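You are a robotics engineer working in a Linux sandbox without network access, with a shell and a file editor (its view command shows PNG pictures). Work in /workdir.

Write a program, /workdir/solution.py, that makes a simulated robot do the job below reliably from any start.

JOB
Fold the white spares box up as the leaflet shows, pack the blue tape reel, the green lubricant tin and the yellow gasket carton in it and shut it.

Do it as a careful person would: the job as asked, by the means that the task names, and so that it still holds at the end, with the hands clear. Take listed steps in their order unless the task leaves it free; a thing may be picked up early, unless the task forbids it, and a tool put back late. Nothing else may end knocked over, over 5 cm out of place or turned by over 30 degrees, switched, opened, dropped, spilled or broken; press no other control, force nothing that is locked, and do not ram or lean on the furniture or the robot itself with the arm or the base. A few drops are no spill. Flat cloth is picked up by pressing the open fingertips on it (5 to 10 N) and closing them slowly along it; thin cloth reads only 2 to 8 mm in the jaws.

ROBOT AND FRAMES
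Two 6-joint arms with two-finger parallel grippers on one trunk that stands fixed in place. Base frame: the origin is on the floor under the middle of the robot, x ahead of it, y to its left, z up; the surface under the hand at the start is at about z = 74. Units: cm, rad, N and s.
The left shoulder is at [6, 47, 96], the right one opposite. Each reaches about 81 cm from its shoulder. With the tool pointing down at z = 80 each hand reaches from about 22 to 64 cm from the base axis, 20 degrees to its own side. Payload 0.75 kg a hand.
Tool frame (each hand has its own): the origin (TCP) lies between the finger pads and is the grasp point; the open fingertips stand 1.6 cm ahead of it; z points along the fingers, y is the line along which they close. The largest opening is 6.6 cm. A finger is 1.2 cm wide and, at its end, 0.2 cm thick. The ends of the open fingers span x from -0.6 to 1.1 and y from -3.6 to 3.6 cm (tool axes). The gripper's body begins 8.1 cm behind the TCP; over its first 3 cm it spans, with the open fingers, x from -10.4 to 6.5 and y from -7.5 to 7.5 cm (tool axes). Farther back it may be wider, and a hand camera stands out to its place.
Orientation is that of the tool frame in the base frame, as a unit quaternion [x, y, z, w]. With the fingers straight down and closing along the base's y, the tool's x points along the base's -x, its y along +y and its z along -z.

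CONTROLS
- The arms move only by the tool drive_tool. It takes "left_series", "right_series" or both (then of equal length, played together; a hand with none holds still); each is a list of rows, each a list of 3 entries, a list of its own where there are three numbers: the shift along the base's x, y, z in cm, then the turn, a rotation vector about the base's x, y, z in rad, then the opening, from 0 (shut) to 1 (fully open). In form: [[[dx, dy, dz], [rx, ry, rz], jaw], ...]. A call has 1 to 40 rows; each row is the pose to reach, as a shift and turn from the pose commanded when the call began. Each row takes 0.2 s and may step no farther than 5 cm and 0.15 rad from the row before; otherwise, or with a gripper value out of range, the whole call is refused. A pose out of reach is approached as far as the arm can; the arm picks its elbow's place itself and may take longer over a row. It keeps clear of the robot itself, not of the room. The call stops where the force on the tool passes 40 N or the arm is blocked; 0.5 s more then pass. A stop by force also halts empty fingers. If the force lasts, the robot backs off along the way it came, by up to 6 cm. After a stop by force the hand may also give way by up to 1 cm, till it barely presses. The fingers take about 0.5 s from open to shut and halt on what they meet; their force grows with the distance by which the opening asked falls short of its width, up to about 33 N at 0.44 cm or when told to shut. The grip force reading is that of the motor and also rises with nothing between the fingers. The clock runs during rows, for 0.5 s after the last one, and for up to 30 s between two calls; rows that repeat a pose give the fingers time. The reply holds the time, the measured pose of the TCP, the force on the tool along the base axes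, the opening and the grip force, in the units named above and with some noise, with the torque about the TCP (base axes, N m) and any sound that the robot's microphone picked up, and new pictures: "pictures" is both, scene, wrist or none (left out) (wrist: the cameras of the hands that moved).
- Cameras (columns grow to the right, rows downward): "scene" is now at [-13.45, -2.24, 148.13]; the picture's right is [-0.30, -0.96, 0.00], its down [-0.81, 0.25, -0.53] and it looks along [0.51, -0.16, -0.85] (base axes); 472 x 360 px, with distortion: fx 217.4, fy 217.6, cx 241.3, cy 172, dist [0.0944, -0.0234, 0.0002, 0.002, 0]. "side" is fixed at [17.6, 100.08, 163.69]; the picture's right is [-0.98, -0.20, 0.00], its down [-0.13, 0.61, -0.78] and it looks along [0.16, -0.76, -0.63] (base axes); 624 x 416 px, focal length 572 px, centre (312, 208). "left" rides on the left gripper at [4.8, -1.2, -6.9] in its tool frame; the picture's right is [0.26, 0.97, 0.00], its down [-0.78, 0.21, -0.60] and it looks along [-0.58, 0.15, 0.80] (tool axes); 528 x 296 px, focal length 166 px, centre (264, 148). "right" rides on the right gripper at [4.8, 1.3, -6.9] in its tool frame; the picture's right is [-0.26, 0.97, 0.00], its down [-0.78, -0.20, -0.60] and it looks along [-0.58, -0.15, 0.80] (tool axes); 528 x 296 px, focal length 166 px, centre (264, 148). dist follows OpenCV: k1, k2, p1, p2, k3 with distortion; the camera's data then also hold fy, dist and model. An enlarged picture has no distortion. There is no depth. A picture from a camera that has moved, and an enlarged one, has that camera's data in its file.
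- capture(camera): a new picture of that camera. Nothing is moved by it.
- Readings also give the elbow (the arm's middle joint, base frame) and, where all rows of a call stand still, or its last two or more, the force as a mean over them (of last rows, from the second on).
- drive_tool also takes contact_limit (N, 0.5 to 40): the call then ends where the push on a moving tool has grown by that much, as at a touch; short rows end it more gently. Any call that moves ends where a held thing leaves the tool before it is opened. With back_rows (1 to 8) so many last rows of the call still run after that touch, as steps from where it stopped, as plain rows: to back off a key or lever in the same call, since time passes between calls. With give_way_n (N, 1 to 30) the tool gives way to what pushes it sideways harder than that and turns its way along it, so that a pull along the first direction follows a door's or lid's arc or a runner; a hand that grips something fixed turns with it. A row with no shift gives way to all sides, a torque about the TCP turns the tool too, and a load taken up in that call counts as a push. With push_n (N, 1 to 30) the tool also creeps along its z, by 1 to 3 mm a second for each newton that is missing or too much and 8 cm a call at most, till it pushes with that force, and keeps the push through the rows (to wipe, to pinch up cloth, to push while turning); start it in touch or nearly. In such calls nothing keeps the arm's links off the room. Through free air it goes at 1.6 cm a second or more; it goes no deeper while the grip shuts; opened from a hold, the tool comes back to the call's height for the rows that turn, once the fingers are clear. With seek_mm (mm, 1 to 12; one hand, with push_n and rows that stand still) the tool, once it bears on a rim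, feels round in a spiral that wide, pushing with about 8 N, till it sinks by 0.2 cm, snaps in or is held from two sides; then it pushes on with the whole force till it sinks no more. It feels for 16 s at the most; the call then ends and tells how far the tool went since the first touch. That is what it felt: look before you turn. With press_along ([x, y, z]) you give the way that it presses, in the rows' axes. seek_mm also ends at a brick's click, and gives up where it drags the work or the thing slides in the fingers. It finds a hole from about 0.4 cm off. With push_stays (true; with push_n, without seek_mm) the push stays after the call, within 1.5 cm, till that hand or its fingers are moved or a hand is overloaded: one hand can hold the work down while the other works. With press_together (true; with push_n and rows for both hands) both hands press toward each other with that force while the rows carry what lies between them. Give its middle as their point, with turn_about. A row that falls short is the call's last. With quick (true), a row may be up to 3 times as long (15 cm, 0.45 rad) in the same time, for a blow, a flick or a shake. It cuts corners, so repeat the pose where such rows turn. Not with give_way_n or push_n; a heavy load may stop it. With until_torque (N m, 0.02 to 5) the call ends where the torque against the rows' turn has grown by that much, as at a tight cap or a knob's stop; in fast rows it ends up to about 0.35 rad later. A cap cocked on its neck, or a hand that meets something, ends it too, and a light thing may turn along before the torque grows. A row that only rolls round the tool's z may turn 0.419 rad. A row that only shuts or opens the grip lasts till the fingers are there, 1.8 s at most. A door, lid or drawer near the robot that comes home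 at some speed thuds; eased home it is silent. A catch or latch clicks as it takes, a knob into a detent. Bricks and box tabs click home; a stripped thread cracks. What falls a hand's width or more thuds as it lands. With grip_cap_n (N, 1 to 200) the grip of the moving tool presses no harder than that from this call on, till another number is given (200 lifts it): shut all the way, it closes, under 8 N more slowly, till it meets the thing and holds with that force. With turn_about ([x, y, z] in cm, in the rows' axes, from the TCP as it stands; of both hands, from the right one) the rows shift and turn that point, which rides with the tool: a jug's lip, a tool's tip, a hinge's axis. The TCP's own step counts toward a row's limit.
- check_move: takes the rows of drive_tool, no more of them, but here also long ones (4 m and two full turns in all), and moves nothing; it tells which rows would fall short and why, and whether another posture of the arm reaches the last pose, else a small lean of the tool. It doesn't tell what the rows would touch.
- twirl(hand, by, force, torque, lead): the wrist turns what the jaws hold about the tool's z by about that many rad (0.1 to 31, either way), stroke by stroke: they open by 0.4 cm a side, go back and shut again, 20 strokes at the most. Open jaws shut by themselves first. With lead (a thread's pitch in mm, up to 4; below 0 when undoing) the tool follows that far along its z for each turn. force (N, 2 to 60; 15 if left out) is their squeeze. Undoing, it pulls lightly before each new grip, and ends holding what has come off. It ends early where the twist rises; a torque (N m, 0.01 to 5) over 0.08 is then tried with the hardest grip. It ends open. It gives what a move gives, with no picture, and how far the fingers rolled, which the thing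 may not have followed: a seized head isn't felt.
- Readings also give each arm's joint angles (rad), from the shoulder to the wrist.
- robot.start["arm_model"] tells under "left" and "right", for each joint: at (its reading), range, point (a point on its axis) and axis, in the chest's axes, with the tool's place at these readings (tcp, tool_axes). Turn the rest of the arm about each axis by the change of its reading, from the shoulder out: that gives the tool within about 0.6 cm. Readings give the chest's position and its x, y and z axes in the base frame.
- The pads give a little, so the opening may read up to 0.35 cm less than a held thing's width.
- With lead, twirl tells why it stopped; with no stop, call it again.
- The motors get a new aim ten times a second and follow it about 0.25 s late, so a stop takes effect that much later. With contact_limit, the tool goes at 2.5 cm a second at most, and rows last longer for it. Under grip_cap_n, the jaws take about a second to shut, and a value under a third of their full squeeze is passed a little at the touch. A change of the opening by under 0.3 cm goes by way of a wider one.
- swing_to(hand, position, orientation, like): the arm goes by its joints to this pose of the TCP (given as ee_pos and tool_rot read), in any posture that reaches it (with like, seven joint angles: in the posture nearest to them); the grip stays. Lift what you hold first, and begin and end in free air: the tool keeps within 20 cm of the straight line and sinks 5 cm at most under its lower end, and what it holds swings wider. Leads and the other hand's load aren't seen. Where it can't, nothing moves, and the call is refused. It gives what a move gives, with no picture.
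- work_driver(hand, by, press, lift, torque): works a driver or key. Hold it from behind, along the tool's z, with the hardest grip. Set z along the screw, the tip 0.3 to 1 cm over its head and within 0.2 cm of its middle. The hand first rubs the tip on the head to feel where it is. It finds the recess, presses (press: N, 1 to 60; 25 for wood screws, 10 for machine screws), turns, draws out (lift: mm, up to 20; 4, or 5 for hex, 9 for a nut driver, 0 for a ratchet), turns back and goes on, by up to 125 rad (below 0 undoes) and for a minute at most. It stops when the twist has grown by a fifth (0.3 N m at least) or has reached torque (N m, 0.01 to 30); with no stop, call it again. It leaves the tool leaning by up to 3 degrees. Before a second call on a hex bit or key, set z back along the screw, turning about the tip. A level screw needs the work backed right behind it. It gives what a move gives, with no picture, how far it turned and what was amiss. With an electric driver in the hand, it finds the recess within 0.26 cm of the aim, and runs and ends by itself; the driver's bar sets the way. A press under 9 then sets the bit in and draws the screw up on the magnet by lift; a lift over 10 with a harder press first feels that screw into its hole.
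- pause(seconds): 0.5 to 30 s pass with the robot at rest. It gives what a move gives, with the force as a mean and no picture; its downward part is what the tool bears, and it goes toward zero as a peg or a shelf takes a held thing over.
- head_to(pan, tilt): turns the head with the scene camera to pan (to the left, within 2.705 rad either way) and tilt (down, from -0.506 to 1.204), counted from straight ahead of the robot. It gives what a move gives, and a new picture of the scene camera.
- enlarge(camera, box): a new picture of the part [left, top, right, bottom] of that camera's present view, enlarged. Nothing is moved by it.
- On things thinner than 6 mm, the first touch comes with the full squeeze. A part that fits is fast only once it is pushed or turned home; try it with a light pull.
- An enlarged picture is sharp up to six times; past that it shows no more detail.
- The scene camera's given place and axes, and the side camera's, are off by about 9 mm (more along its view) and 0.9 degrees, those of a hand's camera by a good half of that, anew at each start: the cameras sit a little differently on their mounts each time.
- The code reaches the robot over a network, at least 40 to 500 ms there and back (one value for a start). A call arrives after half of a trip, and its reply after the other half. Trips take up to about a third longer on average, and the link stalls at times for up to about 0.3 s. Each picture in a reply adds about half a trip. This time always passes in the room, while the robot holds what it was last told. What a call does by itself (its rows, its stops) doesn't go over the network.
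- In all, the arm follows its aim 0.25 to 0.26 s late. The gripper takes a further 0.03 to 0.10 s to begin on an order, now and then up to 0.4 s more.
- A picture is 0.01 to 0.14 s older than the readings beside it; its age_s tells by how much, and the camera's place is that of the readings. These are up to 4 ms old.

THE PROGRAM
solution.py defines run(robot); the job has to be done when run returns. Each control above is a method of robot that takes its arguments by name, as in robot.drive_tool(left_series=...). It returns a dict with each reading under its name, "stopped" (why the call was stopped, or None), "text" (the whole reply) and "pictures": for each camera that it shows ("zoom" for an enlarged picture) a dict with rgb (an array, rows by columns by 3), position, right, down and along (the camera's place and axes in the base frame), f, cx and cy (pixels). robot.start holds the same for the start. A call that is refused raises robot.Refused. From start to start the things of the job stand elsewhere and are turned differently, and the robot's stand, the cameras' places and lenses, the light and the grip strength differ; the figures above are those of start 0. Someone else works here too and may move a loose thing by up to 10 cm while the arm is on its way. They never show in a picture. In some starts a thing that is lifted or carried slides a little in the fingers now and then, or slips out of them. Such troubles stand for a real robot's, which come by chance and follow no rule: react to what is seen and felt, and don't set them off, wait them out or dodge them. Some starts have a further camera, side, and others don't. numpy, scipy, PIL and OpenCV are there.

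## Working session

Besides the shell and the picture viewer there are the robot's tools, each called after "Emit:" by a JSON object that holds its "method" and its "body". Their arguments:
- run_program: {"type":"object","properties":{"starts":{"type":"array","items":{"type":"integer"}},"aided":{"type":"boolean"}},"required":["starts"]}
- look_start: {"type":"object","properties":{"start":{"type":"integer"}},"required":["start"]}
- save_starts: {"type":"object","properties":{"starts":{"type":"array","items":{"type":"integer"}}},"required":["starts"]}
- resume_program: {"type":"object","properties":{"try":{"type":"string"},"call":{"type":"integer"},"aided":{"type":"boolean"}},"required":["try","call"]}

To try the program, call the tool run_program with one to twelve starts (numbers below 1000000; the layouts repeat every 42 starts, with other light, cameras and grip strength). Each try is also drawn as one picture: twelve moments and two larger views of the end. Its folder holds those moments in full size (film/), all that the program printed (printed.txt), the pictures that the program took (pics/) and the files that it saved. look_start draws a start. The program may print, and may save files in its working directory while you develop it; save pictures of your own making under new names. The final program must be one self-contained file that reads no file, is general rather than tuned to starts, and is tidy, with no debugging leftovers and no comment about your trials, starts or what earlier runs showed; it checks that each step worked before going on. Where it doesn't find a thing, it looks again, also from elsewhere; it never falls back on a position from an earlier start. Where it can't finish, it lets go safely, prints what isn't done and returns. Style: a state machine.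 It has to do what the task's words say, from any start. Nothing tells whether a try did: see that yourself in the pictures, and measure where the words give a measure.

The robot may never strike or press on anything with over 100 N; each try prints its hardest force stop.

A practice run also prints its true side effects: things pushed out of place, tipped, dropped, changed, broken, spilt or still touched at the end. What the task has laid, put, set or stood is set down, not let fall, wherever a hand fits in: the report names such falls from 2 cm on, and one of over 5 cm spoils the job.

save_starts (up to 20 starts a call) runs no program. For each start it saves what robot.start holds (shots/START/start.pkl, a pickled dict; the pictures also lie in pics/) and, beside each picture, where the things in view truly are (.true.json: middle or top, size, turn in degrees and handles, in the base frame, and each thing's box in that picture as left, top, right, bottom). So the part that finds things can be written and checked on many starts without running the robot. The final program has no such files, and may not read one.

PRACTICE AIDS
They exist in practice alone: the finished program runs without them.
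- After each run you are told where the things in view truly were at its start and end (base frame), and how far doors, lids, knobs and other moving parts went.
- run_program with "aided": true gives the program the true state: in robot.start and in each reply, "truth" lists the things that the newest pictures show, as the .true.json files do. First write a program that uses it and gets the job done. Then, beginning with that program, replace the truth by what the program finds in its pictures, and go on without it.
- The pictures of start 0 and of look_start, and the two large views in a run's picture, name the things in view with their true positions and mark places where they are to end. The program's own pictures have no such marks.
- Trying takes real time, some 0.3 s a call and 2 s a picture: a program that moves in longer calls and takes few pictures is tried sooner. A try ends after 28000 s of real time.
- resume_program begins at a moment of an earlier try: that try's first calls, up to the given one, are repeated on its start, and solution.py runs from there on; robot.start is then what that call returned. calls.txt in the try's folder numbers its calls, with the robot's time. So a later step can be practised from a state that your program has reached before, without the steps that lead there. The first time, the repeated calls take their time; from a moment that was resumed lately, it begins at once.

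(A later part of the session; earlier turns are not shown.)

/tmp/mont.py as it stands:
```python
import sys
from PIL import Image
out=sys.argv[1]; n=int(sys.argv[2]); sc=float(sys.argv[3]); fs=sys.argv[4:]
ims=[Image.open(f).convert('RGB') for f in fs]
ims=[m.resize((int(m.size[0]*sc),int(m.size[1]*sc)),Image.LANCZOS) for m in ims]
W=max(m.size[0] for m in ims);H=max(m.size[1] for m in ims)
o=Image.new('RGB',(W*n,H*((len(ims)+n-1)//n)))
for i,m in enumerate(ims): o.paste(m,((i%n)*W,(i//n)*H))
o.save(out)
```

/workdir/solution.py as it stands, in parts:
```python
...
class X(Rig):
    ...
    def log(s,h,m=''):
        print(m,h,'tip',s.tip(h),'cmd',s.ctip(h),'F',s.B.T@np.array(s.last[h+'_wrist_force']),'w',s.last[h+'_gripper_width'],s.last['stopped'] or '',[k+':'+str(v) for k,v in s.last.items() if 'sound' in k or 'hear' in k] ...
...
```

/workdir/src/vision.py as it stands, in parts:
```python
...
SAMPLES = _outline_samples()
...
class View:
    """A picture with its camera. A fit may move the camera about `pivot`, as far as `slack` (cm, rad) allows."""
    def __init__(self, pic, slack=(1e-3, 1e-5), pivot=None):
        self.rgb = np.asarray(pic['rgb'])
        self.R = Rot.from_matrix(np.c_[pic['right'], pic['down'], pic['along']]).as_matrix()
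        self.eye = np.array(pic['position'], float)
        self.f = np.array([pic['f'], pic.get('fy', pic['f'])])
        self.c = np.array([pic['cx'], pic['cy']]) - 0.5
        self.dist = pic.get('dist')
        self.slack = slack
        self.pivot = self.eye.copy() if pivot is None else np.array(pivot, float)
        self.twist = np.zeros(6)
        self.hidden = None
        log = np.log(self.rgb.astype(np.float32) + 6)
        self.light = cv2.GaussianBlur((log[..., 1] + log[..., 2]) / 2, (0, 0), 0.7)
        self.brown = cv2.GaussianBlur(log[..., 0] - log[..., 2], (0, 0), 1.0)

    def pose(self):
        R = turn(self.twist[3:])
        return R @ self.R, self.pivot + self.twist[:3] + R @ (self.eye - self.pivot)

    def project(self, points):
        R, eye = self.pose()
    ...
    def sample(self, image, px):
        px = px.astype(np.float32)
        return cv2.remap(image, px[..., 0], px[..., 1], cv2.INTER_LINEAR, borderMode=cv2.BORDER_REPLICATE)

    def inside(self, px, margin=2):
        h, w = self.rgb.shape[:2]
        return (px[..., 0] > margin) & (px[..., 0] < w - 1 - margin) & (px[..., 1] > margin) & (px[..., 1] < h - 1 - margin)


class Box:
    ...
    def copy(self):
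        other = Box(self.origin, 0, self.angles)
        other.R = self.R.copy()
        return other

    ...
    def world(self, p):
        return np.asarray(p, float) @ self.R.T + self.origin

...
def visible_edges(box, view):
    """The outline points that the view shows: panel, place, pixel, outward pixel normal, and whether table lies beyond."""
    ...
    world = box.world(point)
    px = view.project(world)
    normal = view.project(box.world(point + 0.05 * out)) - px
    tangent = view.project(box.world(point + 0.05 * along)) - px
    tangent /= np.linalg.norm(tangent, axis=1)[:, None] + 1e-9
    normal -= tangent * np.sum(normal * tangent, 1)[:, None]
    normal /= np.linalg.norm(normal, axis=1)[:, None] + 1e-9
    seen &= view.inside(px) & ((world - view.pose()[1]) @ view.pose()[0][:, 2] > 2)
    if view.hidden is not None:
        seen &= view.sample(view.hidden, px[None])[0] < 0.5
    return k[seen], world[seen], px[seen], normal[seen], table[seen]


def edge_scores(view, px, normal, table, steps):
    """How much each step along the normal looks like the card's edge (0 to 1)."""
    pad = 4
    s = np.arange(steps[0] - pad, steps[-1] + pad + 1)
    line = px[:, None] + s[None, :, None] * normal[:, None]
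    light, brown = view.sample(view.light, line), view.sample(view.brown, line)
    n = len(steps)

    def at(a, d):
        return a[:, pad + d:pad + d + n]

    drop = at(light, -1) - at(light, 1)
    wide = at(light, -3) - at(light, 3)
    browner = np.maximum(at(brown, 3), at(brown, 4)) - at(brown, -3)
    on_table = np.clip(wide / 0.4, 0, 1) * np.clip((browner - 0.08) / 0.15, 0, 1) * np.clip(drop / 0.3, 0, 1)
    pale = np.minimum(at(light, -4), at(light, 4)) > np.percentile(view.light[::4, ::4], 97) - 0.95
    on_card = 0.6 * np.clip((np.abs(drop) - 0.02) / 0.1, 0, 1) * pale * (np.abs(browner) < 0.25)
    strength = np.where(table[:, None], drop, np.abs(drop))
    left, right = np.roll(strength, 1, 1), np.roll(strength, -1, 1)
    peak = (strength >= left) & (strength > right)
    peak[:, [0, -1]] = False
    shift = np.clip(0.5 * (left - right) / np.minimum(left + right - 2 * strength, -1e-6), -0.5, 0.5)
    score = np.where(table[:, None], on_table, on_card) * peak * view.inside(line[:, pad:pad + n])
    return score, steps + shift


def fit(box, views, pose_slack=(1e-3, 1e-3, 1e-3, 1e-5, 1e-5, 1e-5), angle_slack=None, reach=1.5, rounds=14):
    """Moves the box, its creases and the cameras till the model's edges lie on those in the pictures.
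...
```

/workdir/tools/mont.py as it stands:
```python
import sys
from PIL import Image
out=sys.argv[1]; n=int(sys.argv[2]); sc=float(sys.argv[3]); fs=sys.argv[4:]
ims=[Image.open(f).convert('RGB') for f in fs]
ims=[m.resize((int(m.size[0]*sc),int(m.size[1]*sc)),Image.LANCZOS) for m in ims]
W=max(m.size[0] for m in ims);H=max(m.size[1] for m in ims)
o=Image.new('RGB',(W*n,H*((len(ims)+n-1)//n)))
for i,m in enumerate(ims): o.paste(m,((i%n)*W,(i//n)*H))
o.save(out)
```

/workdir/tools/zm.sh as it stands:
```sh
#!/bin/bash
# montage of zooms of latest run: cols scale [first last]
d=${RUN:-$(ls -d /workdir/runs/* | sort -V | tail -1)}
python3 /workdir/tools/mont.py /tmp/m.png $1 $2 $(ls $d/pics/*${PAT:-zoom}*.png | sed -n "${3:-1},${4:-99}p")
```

```bash
cd /workdir; cat > src/head.py <<'E'
"""Folds the white spares box, packs three things in it and shuts it. Units: cm, degrees for creases, else rad."""
import cv2
import numpy as np
from scipy.spatial.transform import Rotation as Rot

TABLE = 74.0
HANDS = ('left', 'right')
TIP = 1.6        # the fingertips stand this far ahead of the TCP
OPENING = 6.6


class Failed(Exception):
    """A step that could not be done."""


def turn(rotvec):
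    return cv2.Rodrigues(np.array(rotvec, float))[0]


def rotvec(R):
    return Rot.from_matrix(R).as_rotvec()


def unit(v):
    v = np.array(v, float)
    return v / np.linalg.norm(v)


def axes(z, x):
    """The tool's axes with the fingers along z and the hand camera's side toward x."""
    z = unit(z)
    x = unit(np.array(x, float) - z * np.dot(x, z))
    return np.c_[x, np.cross(z, x), z]


def lean(degrees, toward):
    """The direction that leans so far from straight down toward a level direction."""
    t = np.radians(degrees)
    return np.r_[unit(toward[:2]) * np.sin(t), -np.cos(t)]


E
cat > src/arm.py <<'E'


# ---------------------------------------------------------------- arms
JOINTS = [0, 1, 3, 4, 5, 6]


class Arm:
    """One arm: its kinematics, what was last commanded, and how its readings differ from the truth."""

    def __init__(self, start, hand):
        model = start['arm_model'][hand]
        chest, origin = np.array(start['chest axes']).T, np.array(start['chest position'])
        self.hand = hand
        self.home = np.array(model['at'])[JOINTS]
        self.limits = np.array(model['range'])[JOINTS] + [0.04, -0.04]
        self.points = np.array(model['point'])[JOINTS] @ chest.T + origin
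        self.axes = np.array([unit(chest @ a) for a in np.array(model['axis'])[JOINTS]])
        self.R0 = Rot.from_matrix(chest @ np.array(model['tool_axes']).T).as_matrix()
        self.p0 = chest @ model['tcp'] + origin + TIP * self.R0[:, 2]
        self.offsets = np.zeros(6)      # true joint angles less their readings
        self.mount = np.zeros(6)        # true hand camera less its given place, in tool axes
        self.read(start)
        self.jaw = min(1.0, self.width / OPENING)
        self.restart()

    def read(self, reply):
        self.q = np.array(reply[self.hand + '_joint angles'])[JOINTS] + self.offsets
        self.width = reply[self.hand + '_gripper_width']
        self.force = np.array(reply.get(self.hand + '_mean force', reply[self.hand + '_wrist_force']))
        self.tip, self.R = self.forward(self.q)[:2]

    def restart(self):
        """The robot takes the measured pose for the commanded one."""
        self.sent = self.q - self.offsets
        self.goal = self.q.copy()
        self.lead = np.zeros(6)

    def forward(self, q):
        """Fingertip place, tool axes, and the joints' places and axes."""
        R, t, points, dirs = np.eye(3), np.zeros(3), [], []
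        for point, axis, angle in zip(self.points, self.axes, q - self.home):
            points.append(R @ point + t)
            dirs.append(R @ axis)
            step = turn(axis * angle)
            t, R = t + R @ (point - step @ point), R @ step
        return R @ self.p0 + t, R @ self.R0, np.array(points), np.array(dirs)

    def jacobian(self, q):
        tip, _, points, dirs = self.forward(q)
        return np.r_[np.cross(dirs, tip - points).T, dirs.T]

    def solve(self, tip, R, seed):
        """Joint angles near the seed for this pose, or None."""
        q = np.array(seed, float)
        for _ in range(50):
            p, S, points, dirs = self.forward(q)
            error = np.r_[tip - p, 20 * rotvec(R @ S.T)]
            if np.linalg.norm(error) < 0.02:
                return q
            J = np.r_[np.cross(dirs, p - points).T, 20 * dirs.T]
            step = np.linalg.solve(J.T @ J + 0.5 * np.eye(6), J.T @ error)
            q = np.clip(q + step * min(1, 0.4 / np.abs(step).max()), *self.limits.T)
        return None

    def posture(self, tip, R):
        """Joint angles for this pose with the elbow up and the forearm rolled least, or None."""
        wrist = tip - R[:, 2] * np.linalg.norm(self.p0 - self.points[4]) - self.points[1]
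        if np.linalg.norm(wrist) > 60.0:
            return None
        was = self.points[4] - self.points[1]
        seed = np.array([0, 0.6, 1.3, 0, 1.0, 0])
        seed[0] = self.home[0] + self.axes[0, 2] * (np.arctan2(wrist[1], wrist[0]) - np.arctan2(was[1], was[0]))
        S, dirs = self.forward(seed)[1::2]
        x = S.T @ R[:, 0]
        seed[5] = np.clip(np.arctan2(x[1], x[0]) * np.sign(dirs[5] @ S[:, 2]), -2.9, 2.9)
        return self.solve(tip, R, seed)

    def finger(self, side):
        """The tip of the finger on the tool's +y (1) or -y (-1) side."""
        return self.tip + side * self.width / 2 * self.R[:, 1]

    def view(self, pic, q=None, slack=(0.12, 0.005), offsets=None):
        """The hand camera's picture, placed where the camera truly is."""
        q = self.q if q is None else q
        tip, R = self.forward(q)[:2]
        read_tip, read_R = self.forward(q - self.offsets)[:2]
        view = View(pic, slack, tip)
        mount = turn(self.mount[3:])
        view.R = R @ mount @ read_R.T @ view.R
        view.eye = tip + R @ (self.mount[:3] + mount @ read_R.T @ (view.eye - read_tip))
        return view


class Rig:
    """Both arms. Moves are given as true joint angles; `lead` is what the command runs ahead of them."""

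    def __init__(self, robot):
        self.robot = robot
        self.arms = {hand: Arm(robot.start, hand) for hand in HANDS}
        self.reply = robot.start

    def take(self, reply):
        self.reply = reply
        for arm in self.arms.values():
            arm.read(reply)
        return reply

    def play(self, series, **options):
        """Plays {arm: [(joint angles to command, jaw), ...]}; returns why it was stopped, or None."""
        count = max(len(rows) for rows in series.values())
        for first in range(0, count, 40):
            for arm, rows in series.items():
                rows = (rows + rows[-1:] * count)[first:min(first + 40, count)]
                tip0, R0 = arm.forward(arm.sent)[:2]
                out = []
                for q, jaw in rows:
                    tip, R = arm.forward(q)[:2]
                    shift = tip - tip0 - TIP * (R[:, 2] - R0[:, 2])
                    out.append([shift.tolist(), rotvec(R @ R0.T).tolist(), float(np.clip(jaw, 0, 1))])
                options[arm.hand + '_series'] = out
                arm.sent, arm.jaw = rows[-1][0].copy(), rows[-1][1]
            stopped = self.take(self.robot.drive_tool(**options))['stopped']
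            if stopped:
                for arm in series:
                    arm.restart()
                return stopped
        return None

    def rows(self, arm, waypoints, step=1.0, jaw=None, hold=0):
        """Rows through commanded joint angles, none longer than `step`."""
        rows, q0 = [], arm.sent
        for q in waypoints:
            (p0, R0), (p1, R1) = arm.forward(q0)[:2], arm.forward(q)[:2]
            n = max(np.linalg.norm(p1 - p0) / step, np.linalg.norm(rotvec(R1 @ R0.T)) / min(0.1, 0.06 * step),
                    np.abs(q - q0).max() / min(0.09, 0.06 * step), 1)
            n = int(np.ceil(n))
            rows += [q0 + (q - q0) * i / n for i in range(1, n + 1)]
            q0 = q
        rows += rows[-1:] * hold
        return [(q, arm.jaw if jaw is None else jaw) for q in rows]

    def line(self, arm, poses, seed=None):
        """True joint angles along straight lines through these (tip, R); R may be None to keep it."""
        q = arm.goal if seed is None else seed
        out = []
        for tip, R in poses:
            p0, R0 = arm.forward(q)[:2]
            R = R0 if R is None else R
            spin = rotvec(R @ R0.T)
            n = int(np.ceil(max(np.linalg.norm(tip - p0) / 2.0, np.linalg.norm(spin) / 0.1, 1)))
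            for i in range(1, n + 1):
                q = arm.solve(p0 + (tip - p0) * i / n, turn(spin * i / n) @ R0, q)
                if q is None:
                    raise Failed(f'the {arm.hand} hand cannot reach {np.round(tip, 1)}')
                out.append(q)
        return out

    def follow(self, arm, path, step=1.0, jaw=None, hold=0, **options):
        arm.goal = path[-1].copy()
        return self.play({arm: self.rows(arm, [q - arm.offsets + arm.lead for q in path], step, jaw, hold)}, **options)

    def move(self, arm, *poses, **options):
        return self.follow(arm, self.line(arm, poses), **options)

    def shift(self, arm, by, **options):
        return self.move(arm, (arm.forward(arm.goal)[0] + by, None), **options)

    def settle(self, arm, within=0.12, tries=5, weight=(1, 1, 1)):
        """Leads the command on till the fingertips are at their goal."""
        for _ in range(tries):
            tip, R = arm.forward(arm.goal)[:2]
            error = (tip - arm.tip) * weight
            if np.linalg.norm(error) < within:
                return True
            spin = rotvec(R @ arm.R.T)
            spin *= 0.5 * (np.linalg.norm(spin) > 0.02)
            J = arm.jacobian(arm.q) * np.repeat([1, 20], 3)[:, None]
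            arm.lead += np.linalg.solve(J.T @ J + 2 * np.eye(6), J.T @ np.r_[0.85 * error, 20 * spin])
            arm.lead = np.clip(arm.lead, -0.15, 0.15)
            self.follow(arm, [arm.goal])
        return False

    def grip(self, arm, jaw, hold=2, **options):
        return self.follow(arm, [arm.goal], jaw=jaw, hold=hold, **options)
E
cat > src/find.py <<'E'


# ---------------------------------------------------------------- finding the blank
MAP_X, MAP_Y, MAP_STEP = (5.0, 80.0), (-40.0, 65.0), 0.25


def map_points(height):
    x, y = np.meshgrid(np.arange(*MAP_X, MAP_STEP), np.arange(*MAP_Y, MAP_STEP), indexing='ij')
    return np.dstack([x, y, np.full_like(x, height)])


def find_blank(view):
    """The flat blank, as the turn and place at which its outline best parts white from table brown."""
    px = view.project(map_points(TABLE + CARD))
    light, brown = view.sample(view.light, px), view.sample(view.brown, px)
    seen = view.inside(px)
    white_level = np.percentile(light[seen], 95)
    white = (light > white_level - 0.45) & seen
    table = (brown > np.median(brown[white]) + 0.25) & ~white & seen
    half = int(30 / MAP_STEP)
    white, table = (np.pad(m.astype(np.float32), half) for m in (white, table))
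    best = (-np.inf,)
    for yaw in np.radians(np.arange(-180, 180, 4)):
        shape = np.zeros((2 * half + 1,) * 2, np.uint8)
        for _, _, _, outline in PANELS.values():
            corners = np.array(outline) @ turn([0, 0, yaw])[:2, :2].T / MAP_STEP + half
            cv2.fillPoly(shape, [np.round(corners[:, ::-1]).astype(np.int32)], 1)
        ring = (cv2.dilate(shape, np.ones((13, 13), np.uint8)) - shape).astype(np.float32)
        shape = shape.astype(np.float32)
        score = (cv2.matchTemplate(white, 0.3 * shape - ring, cv2.TM_CCORR)
                 + cv2.matchTemplate(table, ring - 1.5 * shape, cv2.TM_CCORR))
        i, j = np.unravel_index(np.argmax(score), score.shape)
        if score[i, j] > best[0]:
            best = (score[i, j], MAP_X[0] + i * MAP_STEP, MAP_Y[0] + j * MAP_STEP, yaw)
    return Box([best[1], best[2], TABLE], best[3]), best[0] * MAP_STEP ** 2
E
cat > tools/dev.py <<'E'
import pickle, os, time, glob, sys, json
for _f in ('head','vision','arm','find','calib','work','steps'):
    if os.path.exists(f'/workdir/src/{_f}.py'): exec(open(f'/workdir/src/{_f}.py').read())
np.set_printoptions(precision=2,suppress=True,linewidth=200)
def draw(box,view,sc=1.5):
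    im=cv2.resize(view.rgb,None,fx=sc,fy=sc,interpolation=cv2.INTER_CUBIC)
    k,w,px,n,t=visible_edges(box,view)
    for p,tt in zip(px,t): cv2.circle(im,tuple(np.round(((p+.5)*sc-.5)*8).astype(int)),9,(255,0,0) if tt else (0,90,255),-1,cv2.LINE_AA,3)
    return im
def sheet(ims,n,out='/tmp/m.png'):
    H=max(i.shape[0] for i in ims);W=max(i.shape[1] for i in ims)
    o=np.zeros((H*((len(ims)+n-1)//n),W*n,3),np.uint8)
    for i,m in enumerate(ims): o[(i//n)*H:(i//n)*H+m.shape[0],(i%n)*W:(i%n)*W+m.shape[1]]=m
    cv2.imwrite(out,o[...,::-1])
def ld(f): return pickle.load(open(f,'rb'))
def truth0(s):
    seen={}
    for f in glob.glob(f'/workdir/shots/{s}/pics/*.true.json'):
        for t in json.load(open(f))['things']: seen[t['name']]=t
    return seen
E
cat > /tmp/t.py <<'E'
exec(open('/workdir/tools/dev.py').read())
for s in range(0,42):
    st=ld(f'shots/{s}/start.pkl'); v=View(st['pictures']['scene']); t=time.time()
    b,sc=find_blank(v); tr=truth0(s)['white spares box']
    print(s,b.origin[:2]-tr['centre'][:2],round(np.degrees(b.yaw)-tr['yaw']),round(sc),round(time.time()-t,1),end=' | ')
E
python3 /tmp/t.py
```

```text
0 [ 1.   -1.55] 1 399 2.8 | 1 [-0.8  -1.45] -2 403 2.3 | 2 [0.55 0.8 ] 0 359 2.4 | 3 [-1.8 -1.7] 1 365 2.6 | 4 [ 0.5  -0.05] 1 377 2.7 | 5 [ 0.75 -1.4 ] 1 405 2.5 | 6 [ 2.2 -1.4] 0 396 2.2 | 7 [-0.2  -0.05] 2 380 2.5 | 8 [-0.55 -0.55] -2 399 2.4 | 9 [0.8 1.3] 3 338 2.3 | 10 [ 0.1  -2.55] -3 445 2.6 | 11 [-0.35  0.55] -1 426 2.5 | 12 [-0.9   0.85] -1 329 2.8 | 13 [-0.1 -0.1] -1 386 2.6 | 14 [-0.8  0.1] 2 420 2.6 | 15 [-2.5 -1.8] 0 384 2.4 | 16 [ 1.95 -0.7 ] 1 372 2.6 | 17 [ 0.45 -1.6 ] -1 431 2.4 | 18 [0.15 1.15] 0 311 2.6 | 19 [-2.85 -0.6 ] 0 381 2.3 | 20 [-0.85 -0.25] 2 363 2.2 | 21 [-1.5  0.2] 2 364 2.4 | 22 [-0.6  -2.75] 1 387 2.3 | 23 [-1.2  -0.75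] 1 487 2.3 | 24 [ 0.25 -0.5 ] -1 451 2.8 | 25 [ 0.3  -3.35] 0 443 2.7 | 26 [-2.5   0.65] 2 399 3.0 | 27 [1.1 0.1] 2 481 2.7 | 28 [1.1  0.45] -2 433 2.5 | 29 [-0.1   0.15] -1 373 2.7 | 30 [ 0.3  -0.25] 0 367 2.3 | 31 [-0.35 -2.  ] -2 396 2.6 | 32 [0.4 0.3] -1 436 2.3 | 33 [ 1.   -0.45] 1 484 2.2 | 34 [-0.45  0.2 ] 0 459 2.0 | 35 [-0.2 -0.1] 1 380 2.4 | 36 [-3.75 -0.45] -2 425 2.6 | 37 [-2.7  0.5] -1 442 2.2 | 38 [-0.5  1.6] 0 405 2.1 | 39 [0.8  1.45] 1 443 2.3 | 40 [ 0.6 -0.4] 1 406 2.2 | 41 [2.2 2.7] 0 374 2.2 | 
```

```bash
cd /workdir; python3 - <<'E'
s=open('src/vision.py').read()
s=s.replace("""        self.hidden = None
""","")
s=s.replace("""        self.brown = cv2.GaussianBlur(log[..., 0] - log[..., 2], (0, 0), 1.0)
""","""        self.brown = cv2.GaussianBlur(log[..., 0] - log[..., 2], (0, 0), 1.0)
        self.white = np.percentile(self.light[::2, ::2], 97)
        self.tint = np.median(self.brown[self.light > self.white - 0.35])
        robot = ((self.light < self.white - 1.0) & (self.brown < self.tint + 0.2)).astype(np.uint8)
        robot = cv2.morphologyEx(robot, cv2.MORPH_OPEN, np.ones((7, 7), np.uint8))
        self.hidden = cv2.dilate(robot, np.ones((5, 5), np.uint8)).astype(np.float32)
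""")
s=s.replace("""    if view.hidden is not None:
        seen &= view.sample(view.hidden, px[None])[0] < 0.5
""","""    seen &= view.sample(view.hidden, px[None])[0] < 0.5
""")
s=s.replace("> np.percentile(view.light[::4, ::4], 97) - 0.95","> view.white - 0.95")
open('src/vision.py','w').write(s)
E
cat > src/calib.py <<'E'


# ---------------------------------------------------------------- clearance
# Corners of the hand's body, from the middle of the fingertips, in tool axes.
BODY = np.array([(x, y, z) for x in (-2, 2) for y in (-7.6, 7.6) for z in (-9.3, -12.5)]
                + [(x, y, z) for x, z in ((4, -8.8), (7.5, -10), (7.5, -16), (-10.4, -11.5), (-12, -16))
                   for y in (-3, 3)] + [(0, 0, -21.5)])
STAND_EDGE, STAND_TOP = 18.5, 84.0


def clearance(tip, R):
    """How far the hand's body stays from the table and from the robot's own stand."""
    p = np.vstack([tip + BODY @ R.T, tip - R[:, 2] * np.array([[0], [4], [7]])])
    stand = np.maximum(p[:, 0] - STAND_EDGE, p[:, 2] - STAND_TOP)
    return min(p[:len(BODY), 2].min() - TABLE, stand.min() - 1.0)


# ---------------------------------------------------------------- calibration
class Calibration:
    """Joint offsets and camera mounts of both arms, from pictures of the blank while it lies still."""
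    OFFSETS = np.array([0.03, 0.012, 0.012, 0.07, 0.02, 0.07])
    MOUNT = np.array([0.6, 0.6, 0.6, 0.005, 0.005, 0.005])
    SCENE = np.array([1.0, 1.0, 1.0, 0.016, 0.016, 0.016])
    NOISE = np.diag([0.08] * 3 + [0.003] * 3) ** 2

    def __init__(self, rig, box, scene_pic):
        self.rig, self.box = rig, box
        self.shots = [(None, scene_pic, None)]
        self.scene = np.zeros(6)
        self.fingers = {}

    def add(self, arm, pic):
        self.shots.append((arm, pic, arm.q - arm.offsets))

    def scene_view(self, pic, slack=(0.05, 0.0005)):
        view = View(pic, slack)
        view.R, view.eye = turn(self.scene[3:]) @ view.R, view.eye + self.scene[:3]
        view.pivot = view.eye.copy()
        return view

    def measure(self, shot, wide):
        """What one picture says about the unknowns: (J, information, its vector, share of edges found)."""
        arm, pic, q = shot
        J = np.zeros((6, 34))
        if arm is None:
            view = self.scene_view(pic, (2.0, 0.03) if wide else (0.5, 0.01))
            J[:, 28:] = np.eye(6)
        else:
            view = arm.view(pic, q + arm.offsets, (2.0, 0.08) if wide else (0.5, 0.02))
            c = 4 + 12 * HANDS.index(arm.hand)
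            J[:, c:c + 6] = arm.jacobian(q + arm.offsets)
            J[:, c + 6:c + 12] = np.kron(np.eye(2), arm.forward(q + arm.offsets)[1])
        J[:3, :3] = -np.eye(3)
        J[:, 3] = -np.r_[np.cross([0, 0, 1], view.pivot - self.box.origin), 0, 0, 1]
        share, count, cov = fit(self.box.copy(), [view], reach=2.5 if wide else 0.6, rounds=18 if wide else 11)
        H = np.linalg.inv(cov[6:, 6:])
        seen = H - np.diag(1 / np.repeat(view.slack, 3) ** 2)
        soften = np.linalg.inv(np.eye(6) + seen @ self.NOISE)
        return J, soften @ seen, soften @ H @ view.twist, share if count > 25 else 0

    def refine(self, wide=()):
        arms = [self.rig.arms[h] for h in HANDS]
        found = [self.measure(shot, i in wide) for i, shot in enumerate(self.shots)]
        now = np.concatenate([[0, 0, self.box.origin[2] - TABLE, 0]]
                             + [np.r_[a.offsets, a.mount] for a in arms] + [self.scene])
        sigma = np.concatenate([[10, 10, 0.2, 1]] + [np.r_[self.OFFSETS, self.MOUNT]] * 2 + [self.SCENE])
        for hand, mount in self.fingers.items():
            c = 10 + 12 * HANDS.index(hand)
            now[c:c + 3] -= mount
            sigma[c:c + 3] = 0.05
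        good = [f for f in found if f[3] > 0.6]
        trust = np.ones(len(good))
        for _ in range(6):
            H = np.diag(1 / sigma ** 2) + sum(k * J.T @ W @ J for k, (J, W, _, _) in zip(trust, good))
            d = np.linalg.solve(H, -now / sigma ** 2 + sum(k * J.T @ g for k, (J, _, g, _) in zip(trust, good)))
            misfit = [(g - W @ J @ d) @ np.linalg.pinv(W, 1e-9) @ (g - W @ J @ d) for J, W, g, _ in good]
            trust = 1 / (1 + np.array(misfit) / 25)
        self.box.origin += d[:3]
        self.box.R = turn([0, 0, d[3]]) @ self.box.R
        for i, arm in enumerate(arms):
            change = d[4 + 12 * i:10 + 12 * i]
            arm.offsets, arm.goal, arm.q = arm.offsets + change, arm.goal + change, arm.q + change
            arm.tip, arm.R = arm.forward(arm.q)[:2]
            arm.mount = arm.mount + d[10 + 12 * i:16 + 12 * i]
        self.scene = self.scene + d[28:]
        return [round(float(f[3]), 2) for f in found], np.round(misfit, 0)

    def postures(self, arm, count):
        """Postures above the blank that see much of its outline and differ well from each other."""
        rng = np.random.default_rng(1)
        outline = self.box.world(np.c_[SAMPLES[:, 1:3], np.zeros(len(SAMPLES))])
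        options = []
        for _ in range(1500):
            tip = np.r_[rng.uniform([30, -12], [50, 40]), TABLE + rng.uniform(7, 13)]
            a, b = rng.uniform(0, 2 * np.pi, 2)
            R = axes(lean(rng.uniform(0, 32), [np.cos(a), np.sin(a)]), [np.cos(b), np.sin(b), 0])
            d = (outline - tip) @ R - [4.8, 0, -8.5]
            depth = d @ [-0.6, 0, 0.8]
            share = np.mean((np.abs(d[:, 1]) < 1.3 * depth) & (np.abs(d @ [-0.8, 0, -0.6] + 0.25 * depth) < 0.5 * depth))
            if share < 0.55 or clearance(tip, R) < 6 or (tip + BODY @ R.T)[:, 0].max() > 58:
                continue
            q = arm.posture(tip, R)
            if q is not None and q[2] > 0.6 and 0.35 < q[4] < 1.8 and abs(q[3]) < 1.0 and -1.2 < q[5] < 2.4:
                J = np.c_[arm.jacobian(q), np.kron(np.eye(2), R)] * np.r_[self.OFFSETS, self.MOUNT]
                options.append((q, share * J.T @ np.linalg.inv(self.NOISE) @ J, share))
            if len(options) >= 60:
                break
        if len(options) < count:
            raise Failed(f'the {arm.hand} hand cannot look at the blank')
        chosen = [max(options, key=lambda o: o[2])]
        while len(chosen) < count:
            H = np.eye(12) + sum(o[1] for o in chosen)
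            chosen.append(max(options, key=lambda o: np.linalg.slogdet(H + o[1])[1]))
        return [o[0] for o in chosen]
E
cat > src/dbg.py <<'E'


import pickle, os
np.set_printoptions(precision=2,suppress=True,linewidth=200)
def save(o,n): pickle.dump(o,open(n+'.pkl','wb'))
def truth(r):
    t=r.get('truth') or []
    return {x['name']:x for x in (t['things'] if isinstance(t,dict) else t)}
E
cat > build.sh <<'E'
#!/bin/bash
# build.sh [experiment file]
cd /workdir
cat src/head.py src/vision.py src/arm.py src/find.py src/calib.py $(ls src/work.py src/steps.py 2>/dev/null) > solution.py
if [ -n "$1" ]; then cat src/dbg.py "$@" >> solution.py; fi
python3 -c "import ast;ast.parse(open('/workdir/solution.py').read())"
E
chmod +x build.sh; cat > /tmp/e.py <<'E'
def park(rig,arm):
    s=1 if arm.hand=='left' else -1
    rig.follow(arm,[arm.posture(np.array([30,s*42,102.]),axes([0,0,-1],[-1,0,0]))],step=3,jaw=1)
def run(robot):
    rig=Rig(robot)
    for a in rig.arms.values(): park(rig,a)
    r=rig.take(robot.head_to(pan=0.25,tilt=0.95))
    v=View(r['pictures']['scene']); box,sc=find_blank(v)
    px=v.project(box.world(np.c_[SAMPLES[:,1:3],np.zeros(len(SAMPLES))])); lo=px.min(0)-12; hi=px.max(0)+12
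    z=robot.enlarge(camera='scene',box=[int(lo[0]),int(lo[1]),int(hi[0]),int(hi[1])])['pictures']['zoom']
    cal=Calibration(rig,box,z); print(cal.refine([0]),box.origin,np.degrees(box.yaw))
    for arm in rig.arms.values():
        for i,q in enumerate(cal.postures(arm,6)):
            rig.follow(arm,[q],step=3,hold=1,pictures='wrist')
            cal.add(arm,rig.reply['pictures'][arm.hand]); n=len(cal.shots)
            print(cal.refine([n-1]),box.origin,np.degrees(box.yaw),np.degrees(arm.offsets),arm.mount[:3])
            if i<2: save((robot.enlarge(camera=arm.hand,box=[180,70,350,166]),rig.reply,arm.offsets,arm.mount),f'tip_{arm.hand}{i}')
        park(rig,arm)
    print(cal.refine())
    save(([(a and a.hand,p,q) for a,p,q in cal.shots],robot.start),'shots')
E
./build.sh /tmp/e.py
```

```text
(no output)
```

Emit:
{"method": "run_program", "body": {"starts": [40]}}

```text
start 40: the program ran to its end; ended at 114 s after 22 calls; force stops 0; side effects: none; picture: runs/010_start40/film.png
truly, at the start (base frame, cm): white spares box middle [36.4, 8.9, 74.1], turned -93.0 degrees; blue tape reel middle [63.4, -10.5, 74.8], turned 148.0 degrees; white spares box inside top [36.5, 8.9, 74.3], turned -93.0 degrees; green lubricant tin middle [55.2, -13.0, 74.9], turned 71.0 degrees; yellow gasket carton middle [34.0, -13.0, 74.9], turned -153.0 degrees; white spares box front wall middle [28.3, 9.4, 74.1], turned to -0.0 degrees (shut 90.0, open 0.0); white spares box wall top middle [25.8, 9.5, 74.1], turned to -0.0 degrees (shut 90.0, open 0.0); white spares box inner wall middle [23.4, 9.6, 74.1], turned to -0.0 degrees (shut 90.0, open 0.0); black diffuser middle [32.3, -29.2, 75.2], turned -90.0 degrees; white spares box right front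 ear middle [27.4, -1.9, 74.1], turned to -0.0 degrees (shut 90.0, open 0.0); black diffuser middle [41.1, -29.2, 75.2], turned -90.0 degrees; white spares box right side middle [35.7, -2.4, 74.1], turned to 0.0 degrees (shut 90.0, open 0.0); white spares box left front ear middle [28.8, 20.6, 74.1], turned to -0.0 degrees (shut 90.0, open 0.0); white spares box left side middle [37.0, 20.2, 74.1], turned to 0.0 degrees (shut 90.0, open 0.0); white spares box back wall middle [44.4, 8.4, 74.1], turned to -0.0 degrees (shut 90.0, open 0.0); black diffuser middle [49.9, -29.2, 75.2], turned -90.0 degrees
truly, at the end (base frame, cm): white spares box middle [36.4, 8.9, 74.1], turned -93.0 degrees; blue tape reel middle [63.4, -10.5, 74.8], turned 148.0 degrees; white spares box inside top [36.5, 8.9, 74.3], turned -93.0 degrees; green lubricant tin middle [55.2, -13.0, 74.9], turned 71.0 degrees; yellow gasket carton middle [34.0, -13.0, 74.9], turned -153.0 degrees; clamp bridge middle [30.3, 40.0, 74.7], turned 0.0 degrees; cream impeller middle [32.3, -38.0, 75.0], turned -90.0 degrees; clamp bridge middle [35.8, 40.0, 74.7], turned 0.0 degrees; black diffuser middle [32.3, -29.2, 75.2], turned -90.0 degrees; cream impeller middle [41.1, -38.0, 75.0], turned -73.0 degrees; black thumb knob middle [42.8, 43.2, 74.9], turned -90.0 degrees; black thumb knob middle [42.8, 36.8, 74.9], turned -90.0 degrees; black diffuser middle [41.1, -29.2, 75.2], turned -90.0 degrees; blue valve cap middle [50.0, 43.2, 75.7], turned -90.0 degrees; blue valve cap middle [50.0, 36.8, 75.7], turned -90.0 degrees; cream impeller middle [49.9, -38.0, 75.0], turned -56.0 degrees
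truly, parts that move: white spares box front wall turns from 90 (shut) to 0 (open) degrees: -0 at the start, -0 to -0 on the way, -0 at the end; white spares box wall top turns from 90 (shut) to 0 (open) degrees: -0 at the start, -0 to -0 on the way, -0 at the end; white spares box inner wall turns from 90 (shut) to 0 (open) degrees: -0 at the start, -0 to -0 on the way, -0 at the end; white spares box right front ear turns from 90 (shut) to 0 (open) degrees: -0 at the start, -0 to -0 on the way, -0 at the end; white spares box right side turns from 90 (shut) to 0 (open) degrees: 0 at the start, 0 to 0 on the way, 0 at the end; white spares box left front ear turns from 90 (shut) to 0 (open) degrees: -0 at the start, -0 to -0 on the way, -0 at the end; white spares box left side turns from 90 (shut) to 0 (open) degrees: 0 at the start, 0 to 0 on the way, 0 at the end; white spares box back wall turns from 90 (shut) to 0 (open) degrees: -0 at the start, -0 to -0 on the way, -0 at the end
([0.99], array([0.])) [35.21  8.53 74.03] -94.05904679419389
([1.0, 0.75], array([0., 0.])) [35.69  8.95 74.03] -94.10839517407817 [ 0.53  0.    0.07  0.59 -0.07  0.95] [-0.01 -0.19  0.08]
([0.99, 0.75, 0.81], array([0., 0., 1.])) [35.76  8.35 74.05] -94.18689210077183 [ 0.78 -0.27  0.06  0.49 -0.25  1.3 ] [-0.36 -0.37  0.38]
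([0.99, 0.75, 0.81, 0.78], array([0., 2., 1., 3.])) [35.79  8.43 74.06] -94.20820755973448 [ 0.72 -0.36  0.36  0.59 -0.55  1.19] [-0.4  -0.35  0.29]
([0.99, 0.75, 0.81, 0.78, 0.92], array([0., 2., 0., 4., 2.])) [35.95  8.45 74.07] -94.32111683868386 [ 0.57 -0.38  0.33  0.57 -0.58  0.94] [-0.46 -0.31  0.31]
([0.99, 0.75, 0.81, 0.78, 0.92, 0.75], array([0., 1., 0., 5., 2., 1.])) [35.89  8.42 74.1 ] -94.27698713506047 [ 0.65 -0.4   0.34  0.55 -0.55  1.05] [-0.48 -0.31  0.31]
([0.99, 0.75, 0.81, 0.78, 0.92, 0.75, 0.91], array([0., 1., 1., 5., 1., 1., 1.])) [35.93  8.43 74.11] -94.30848530178358 [ 0.6  -0.42  0.34  0.58 -0.55  0.97] [-0.5  -0.3   0.31]
([0.99, 0.75, 0.81, 0.78, 0.92, 0.75, 0.91, 0.84], array([0., 1., 1., 5., 1., 1., 1., 0.])) [36.05  8.57 74.1 ] -94.1981576516367 [-2.16 -0.51 -0.1   6.6  -0.33 -2.59] [ 0.66 -0.19 -0.43]
([0.99, 0.75, 0.81, 0.78, 0.92, 0.75, 0.91, 0.84, 0.82], array([0., 2., 1., 6., 1., 1., 1., 2., 0.])) [36.59  9.03 74.12] -93.47845757675438 [-2.53 -0.54  0.1   7.05  0.33 -3.93] [-0.25 -0.86 -0.29]
([0.99, 0.75, 0.81, 0.78, 0.92, 0.75, 0.91, 0.84, 0.82, 0.83], array([0., 2., 1., 6., 1., 2., 1., 3., 2., 1.])) [36.67  9.14 74.08] -93.46956785244464 [-2.39 -0.28 -0.15  6.74  0.24 -3.55] [-0.22 -0.78 -0.3 ]
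([0.99, 0.75, 0.81, 0.78, 0.92, 0.75, 0.91, 0.84, 0.82, 0.83, 0.95], array([0., 3., 1., 8., 1., 2., 1., 1., 3., 1., 4.])) [36.64  9.21 74.09] -93.67508797972825 [-2.25 -0.4  -0.25  6.52  0.4  -3.06] [-0.18 -0.8  -0.18]
([0.99, 0.74, 0.81, 0.78, 0.92, 0.75, 0.91, 0.84, 0.82, 0.83, 0.95, 0.48], array([0., 2., 1., 8., 1., 2., 1., 1., 3., 1., 4.])) [36.64  9.21 74.09] -93.68189778132646 [-2.25 -0.4  -0.25  6.52  0.4  -3.05] [-0.18 -0.8  -0.18]
([0.99, 0.75, 0.81, 0.79, 0.92, 0.75, 0.91, 0.84, 0.82, 0.83, 0.95, 0.53, 0.82], array([0., 2., 1., 8., 1., 2., 1., 1., 4., 1., 4., 0.])) [36.63  9.21 74.12] -93.6952739774131 [-2.22 -0.43 -0.26  6.48  0.47 -2.98] [-0.17 -0.8  -0.17]
([0.99, 0.75, 0.81, 0.79, 0.92, 0.75, 0.91, 0.84, 0.82, 0.83, 0.95, 0.53, 0.82], array([0., 2., 1., 8., 1., 2., 1., 1., 4., 1., 4., 0.]))
```

```bash
cd /workdir; tools/zm.sh 2 1.5 2 5
```

```text
(no output)
```

View /tmp/m.png

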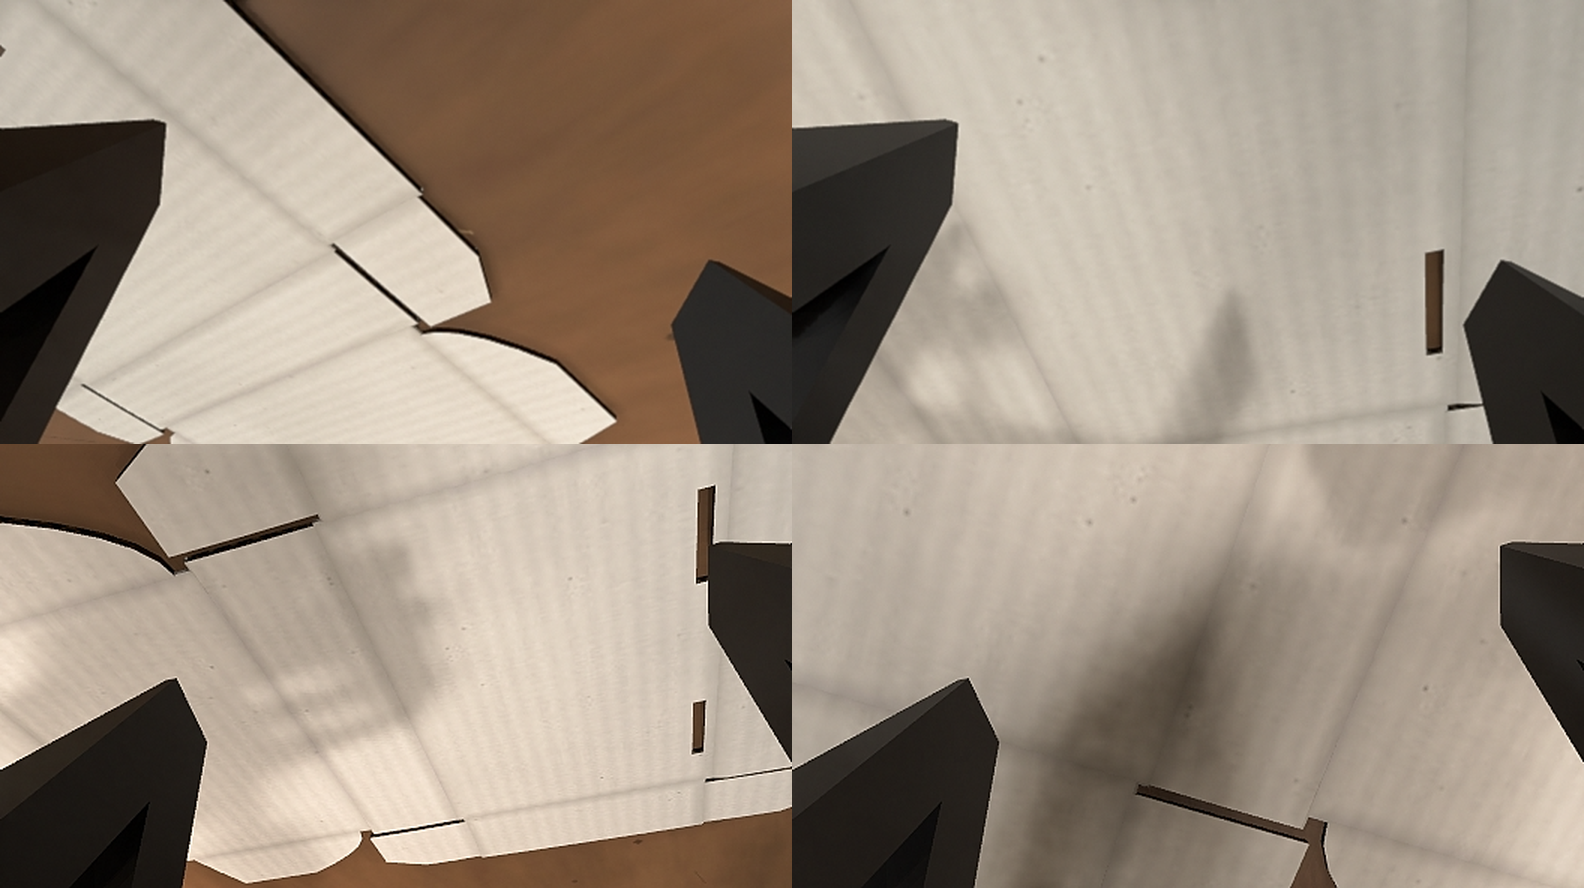

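```bash
cd /workdir; cat > /tmp/t.py <<'E'
exec(open('/workdir/tools/dev.py').read())
from scipy.optimize import least_squares
d='runs/010_start40'; shots,st=ld(d+'/shots.pkl')
PX={'left':[(165,122),(160,205),(710,261),(672,326),(0,128),(40,443),(790,301),(701,443)],'right':[(968-792,679-444),(998-792,742-444),(1501-792,545-444),(1501-792,626-444),(0,771-444),(972-792,887-444),(790,543-444),(790,757-444)]}
for h in HANDS:
    z,rep,off,mt=ld(f'{d}/tip_{h}1.pkl'); arm=Arm(st,h); arm.read(rep); c=z['pictures']['zoom']
    v=View(c); Rc=arm.R.T@v.R; e=arm.R.T@(v.eye-arm.tip); print(h,e,Rc.T.ravel(),arm.width,v.f,v.c)
    rays=np.c_[(np.array(PX[h])/1.5-.5-v.c)/v.f,np.ones(8)]@Rc.T
    def f(x):
        E=e+x[:3]; P=np.array([[x[3],-3.3,0],[-x[3],-3.3,0],[x[3],3.3,0],[-x[3],3.3,0]])
        return np.cross(rays[:4],P-E).ravel()
    r=least_squares(f,[0,0,0,.5]); print(r.x,np.abs(r.fun).max()); E=e+r.x[:3]
    for i,s in ((4,-1),(6,1)):
        t=(E[0]-0.57+0.27*E[2])/(-rays[i,0]-0.27*rays[i,2]); print('outer',E+t*rays[i])
        t=(s*3.3-s*0.07*E[2]-E[1])/(rays[i+1,1]+s*0.07*rays[i+1,2]); print('inner',E+t*rays[i+1])
E
python3 /tmp/t.py
```

```text
left [ 4.84 -1.26 -8.45] [ 0.25  0.97 -0.   -0.78  0.2  -0.6  -0.58  0.15  0.8 ] 6.56 [510.4 510.4] [260.4 240. ]
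[-0.87 -0.42  0.19  0.5 ] 0.02390370609065151
outer [ 1.3  -3.95 -2.71]
inner [-1.39 -3.52 -3.19]
outer [ 1.09  3.11 -1.94]
inner [-1.05  3.42 -1.65]
right [ 4.84  1.35 -8.6 ] [-0.25  0.97 -0.   -0.78 -0.21 -0.59 -0.58 -0.15  0.8 ] 6.62 [510.4 510.4] [260.4 240. ]
[-0.67 -0.88 -0.21  0.5 ] 0.013460937102347081
outer [ 1.48 -3.66 -3.38]
inner [-1.12 -3.45 -2.16]
outer [ 1.01  3.51 -1.65]
inner [-1.15  3.44 -2.04]
```

```bash
cd /workdir; python3 - <<'E'
s=open('src/head.py').read()
s=s.replace("TIP = 1.6        # the fingertips stand this far ahead of the TCP","TIP = np.array([0.3, 0.0, 1.6])      # the middle of the fingertips, from the TCP in tool axes")
open('src/head.py','w').write(s)
s=open('src/arm.py').read()
s=s.replace("TIP * self.R0[:, 2]","self.R0 @ TIP").replace("TIP * (R[:, 2] - R0[:, 2])","(R - R0) @ TIP")
open('src/arm.py','w').write(s)
s=open('src/calib.py').read()
s=s.replace("""class Calibration:""","""def camera_on_fingers(arm, pic):
    \"\"\"How far the hand camera sits from its given place, told by the open fingertips' outline, and how well that fits.\"\"\"
    view = View(pic)
    tip, R = arm.forward(arm.q - arm.offsets)[:2]
    points, normals = [], []
    for side in (-1, 1):
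        corners = np.array([(1.04, 0.9, -2), (0.5, 0.12, 0), (0.5, 0, 0), (-0.5, 0, 0), (-1.1, 0.14, -2)])
        corners = tip + ((corners + [0, OPENING / 2, 0]) * [1, side, 1]) @ R.T
        px = view.project(corners)
        for i in (0, 2, 3):
            normal = unit((px[i + 1] - px[i])[::-1] * [1, -1])
            normal *= np.sign(normal @ (px[i] - px.mean(0)))
            for s in np.linspace(0.1, 0.9, 7):
                points.append(corners[i] + s * (corners[i + 1] - corners[i]))
                normals.append(normal)
    points, normals = np.array(points), np.array(normals)
    best = np.zeros(3)
    for span, step, gap in ((2.1, 0.15, 6), (0.3, 0.05, 3), (0.08, 0.016, 1.2)):
        grid = best + np.stack(np.meshgrid(*[np.arange(-span, span + 1e-6, step)] * 3), -1).reshape(-1, 3)
        px = view.project(points - (grid @ R.T)[:, None])
        rise = view.sample(view.light, px + gap * normals) - view.sample(view.light, px - gap * normals)
        score = np.tanh(rise / 0.8).mean(1)
        best = grid[np.argmax(score)]
    return best, np.mean(rise[np.argmax(score)] > 0.2)


class Calibration:""")
open('src/calib.py','w').write(s)
E
cat > /tmp/t.py <<'E'
exec(open('/workdir/tools/dev.py').read())
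d='runs/010_start40'; shots,st=ld(d+'/shots.pkl')
for h in HANDS:
  for i in (0,1):
    z,rep,off,mt=ld(f'{d}/tip_{h}{i}.pkl'); arm=Arm(st,h); arm.read(rep); t=time.time(); print(camera_on_fingers(arm,z['pictures']['zoom']),time.time()-t)
E
python3 /tmp/t.py
```

```text
(array([-0.48, -0.38,  0.21]), np.float64(0.8333333333333334)) 5.722164154052734
(array([-0.53, -0.42,  0.17]), np.float64(0.8809523809523809)) 0.5889205932617188
(array([-0.22, -0.73, -0.37]), np.float64(0.8809523809523809)) 0.4524376392364502
(array([-0.33, -0.87, -0.25]), np.float64(0.8571428571428571)) 0.2420654296875
```

```bash
cd /workdir; cat > /tmp/t.py <<'E'
exec(open('/workdir/tools/dev.py').read())
from scipy.optimize import least_squares
d='runs/010_start40'; shots,st=ld(d+'/shots.pkl')
PX={'left':[(152,119),(0,128),(718,261),(790,301)],'right':[(958-792,682-444),(0,771-444),(1515-792,541-444),(790,543-444)]}
M={'left':[-.87,-.42,.19],'right':[-.67,-.88,-.21]}
N=[];D=[]
for h in HANDS:
    z,rep,off,mt=ld(f'{d}/tip_{h}1.pkl'); arm=Arm(st,h); arm.read(rep); c=z['pictures']['zoom']
    v=View(c); Rc=arm.R.T@v.R; E=arm.R.T@(v.eye-arm.tip)+M[h]+[.3,0,0]
    rays=np.c_[(np.array(PX[h])/1.5-.5-v.c)/v.f,np.ones(4)]@Rc.T
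    for i,s in ((0,-1),(2,1)):
        n=unit(np.cross(rays[i],rays[i+1])); N.append(n*[1,s,1]); D.append(n@(E-[0,s*3.3,0]))
N=np.array(N);D=np.array(D)
for z in (0,-2): print(np.linalg.lstsq(N[:,:2],D-N[:,2]*z,rcond=None)[:2])
E
python3 /tmp/t.py
```

```text
(array([0.38, 0.6 ]), array([0.]))
(array([0.65, 1.86]), array([0.]))
```

```bash
cd /workdir; sed -i 's/(1.04, 0.9, -2), (0.5, 0.12, 0)/(0.92, 0.9, -2), (0.5, 0.15, 0)/' src/calib.py; cat > /tmp/t.py <<'E'
exec(open('/workdir/tools/dev.py').read())
d='runs/010_start40'; shots,st=ld(d+'/shots.pkl')
for h in HANDS:
  for i in (0,1):
    z,rep,off,mt=ld(f'{d}/tip_{h}{i}.pkl'); arm=Arm(st,h); arm.read(rep); t=time.time(); print(camera_on_fingers(arm,z['pictures']['zoom']),time.time()-t)
b=Box([33.6,-.5,74],np.radians(-74)); kp=np.array([43,265,227,10.4,37,10.4])
for h,tip,z in (('left',[-15.7,0,.6],lean(30,[1,0])),('right',[2.6,0,.3],lean(25,[-1,0]))):
    arm=Arm(st,h); q=arm.posture(b.world(tip),b.R@axes(z,[0,-1,0])); J=b.R.T@arm.jacobian(q)[:3]/100
    C=J@np.diag(1/kp)@J.T*100; print(q,'\n',np.linalg.inv(C),'\n',C)
E
python3 /tmp/t.py
```

```text
(array([-0.52, -0.38,  0.2 ]), np.float64(0.9047619047619048)) 2.7952139377593994
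(array([-0.57, -0.42,  0.15]), np.float64(0.8809523809523809)) 0.46062278747558594
(array([-0.25, -0.73, -0.4 ]), np.float64(1.0)) 0.26669979095458984
(array([-0.37, -0.87, -0.27]), np.float64(1.0)) 0.16166448593139648
[ 0.82  0.43  2.29  1.82  0.24 -0.67] 
 [[ 20.69   5.82 -21.21]
 [  5.82   3.92  -6.18]
 [-21.21  -6.18  32.09]] 
 [[ 0.18 -0.11  0.1 ]
 [-0.11  0.44  0.01]
 [ 0.1   0.01  0.1 ]]
[0.85 0.75 1.55 0.6  0.68 0.13] 
 [[ 5.06 -3.87  5.27]
 [-3.87  5.26 -5.01]
 [ 5.27 -5.01 11.93]] 
 [[ 0.54  0.28 -0.12]
 [ 0.28  0.46  0.07]
 [-0.12  0.07  0.17]]
```

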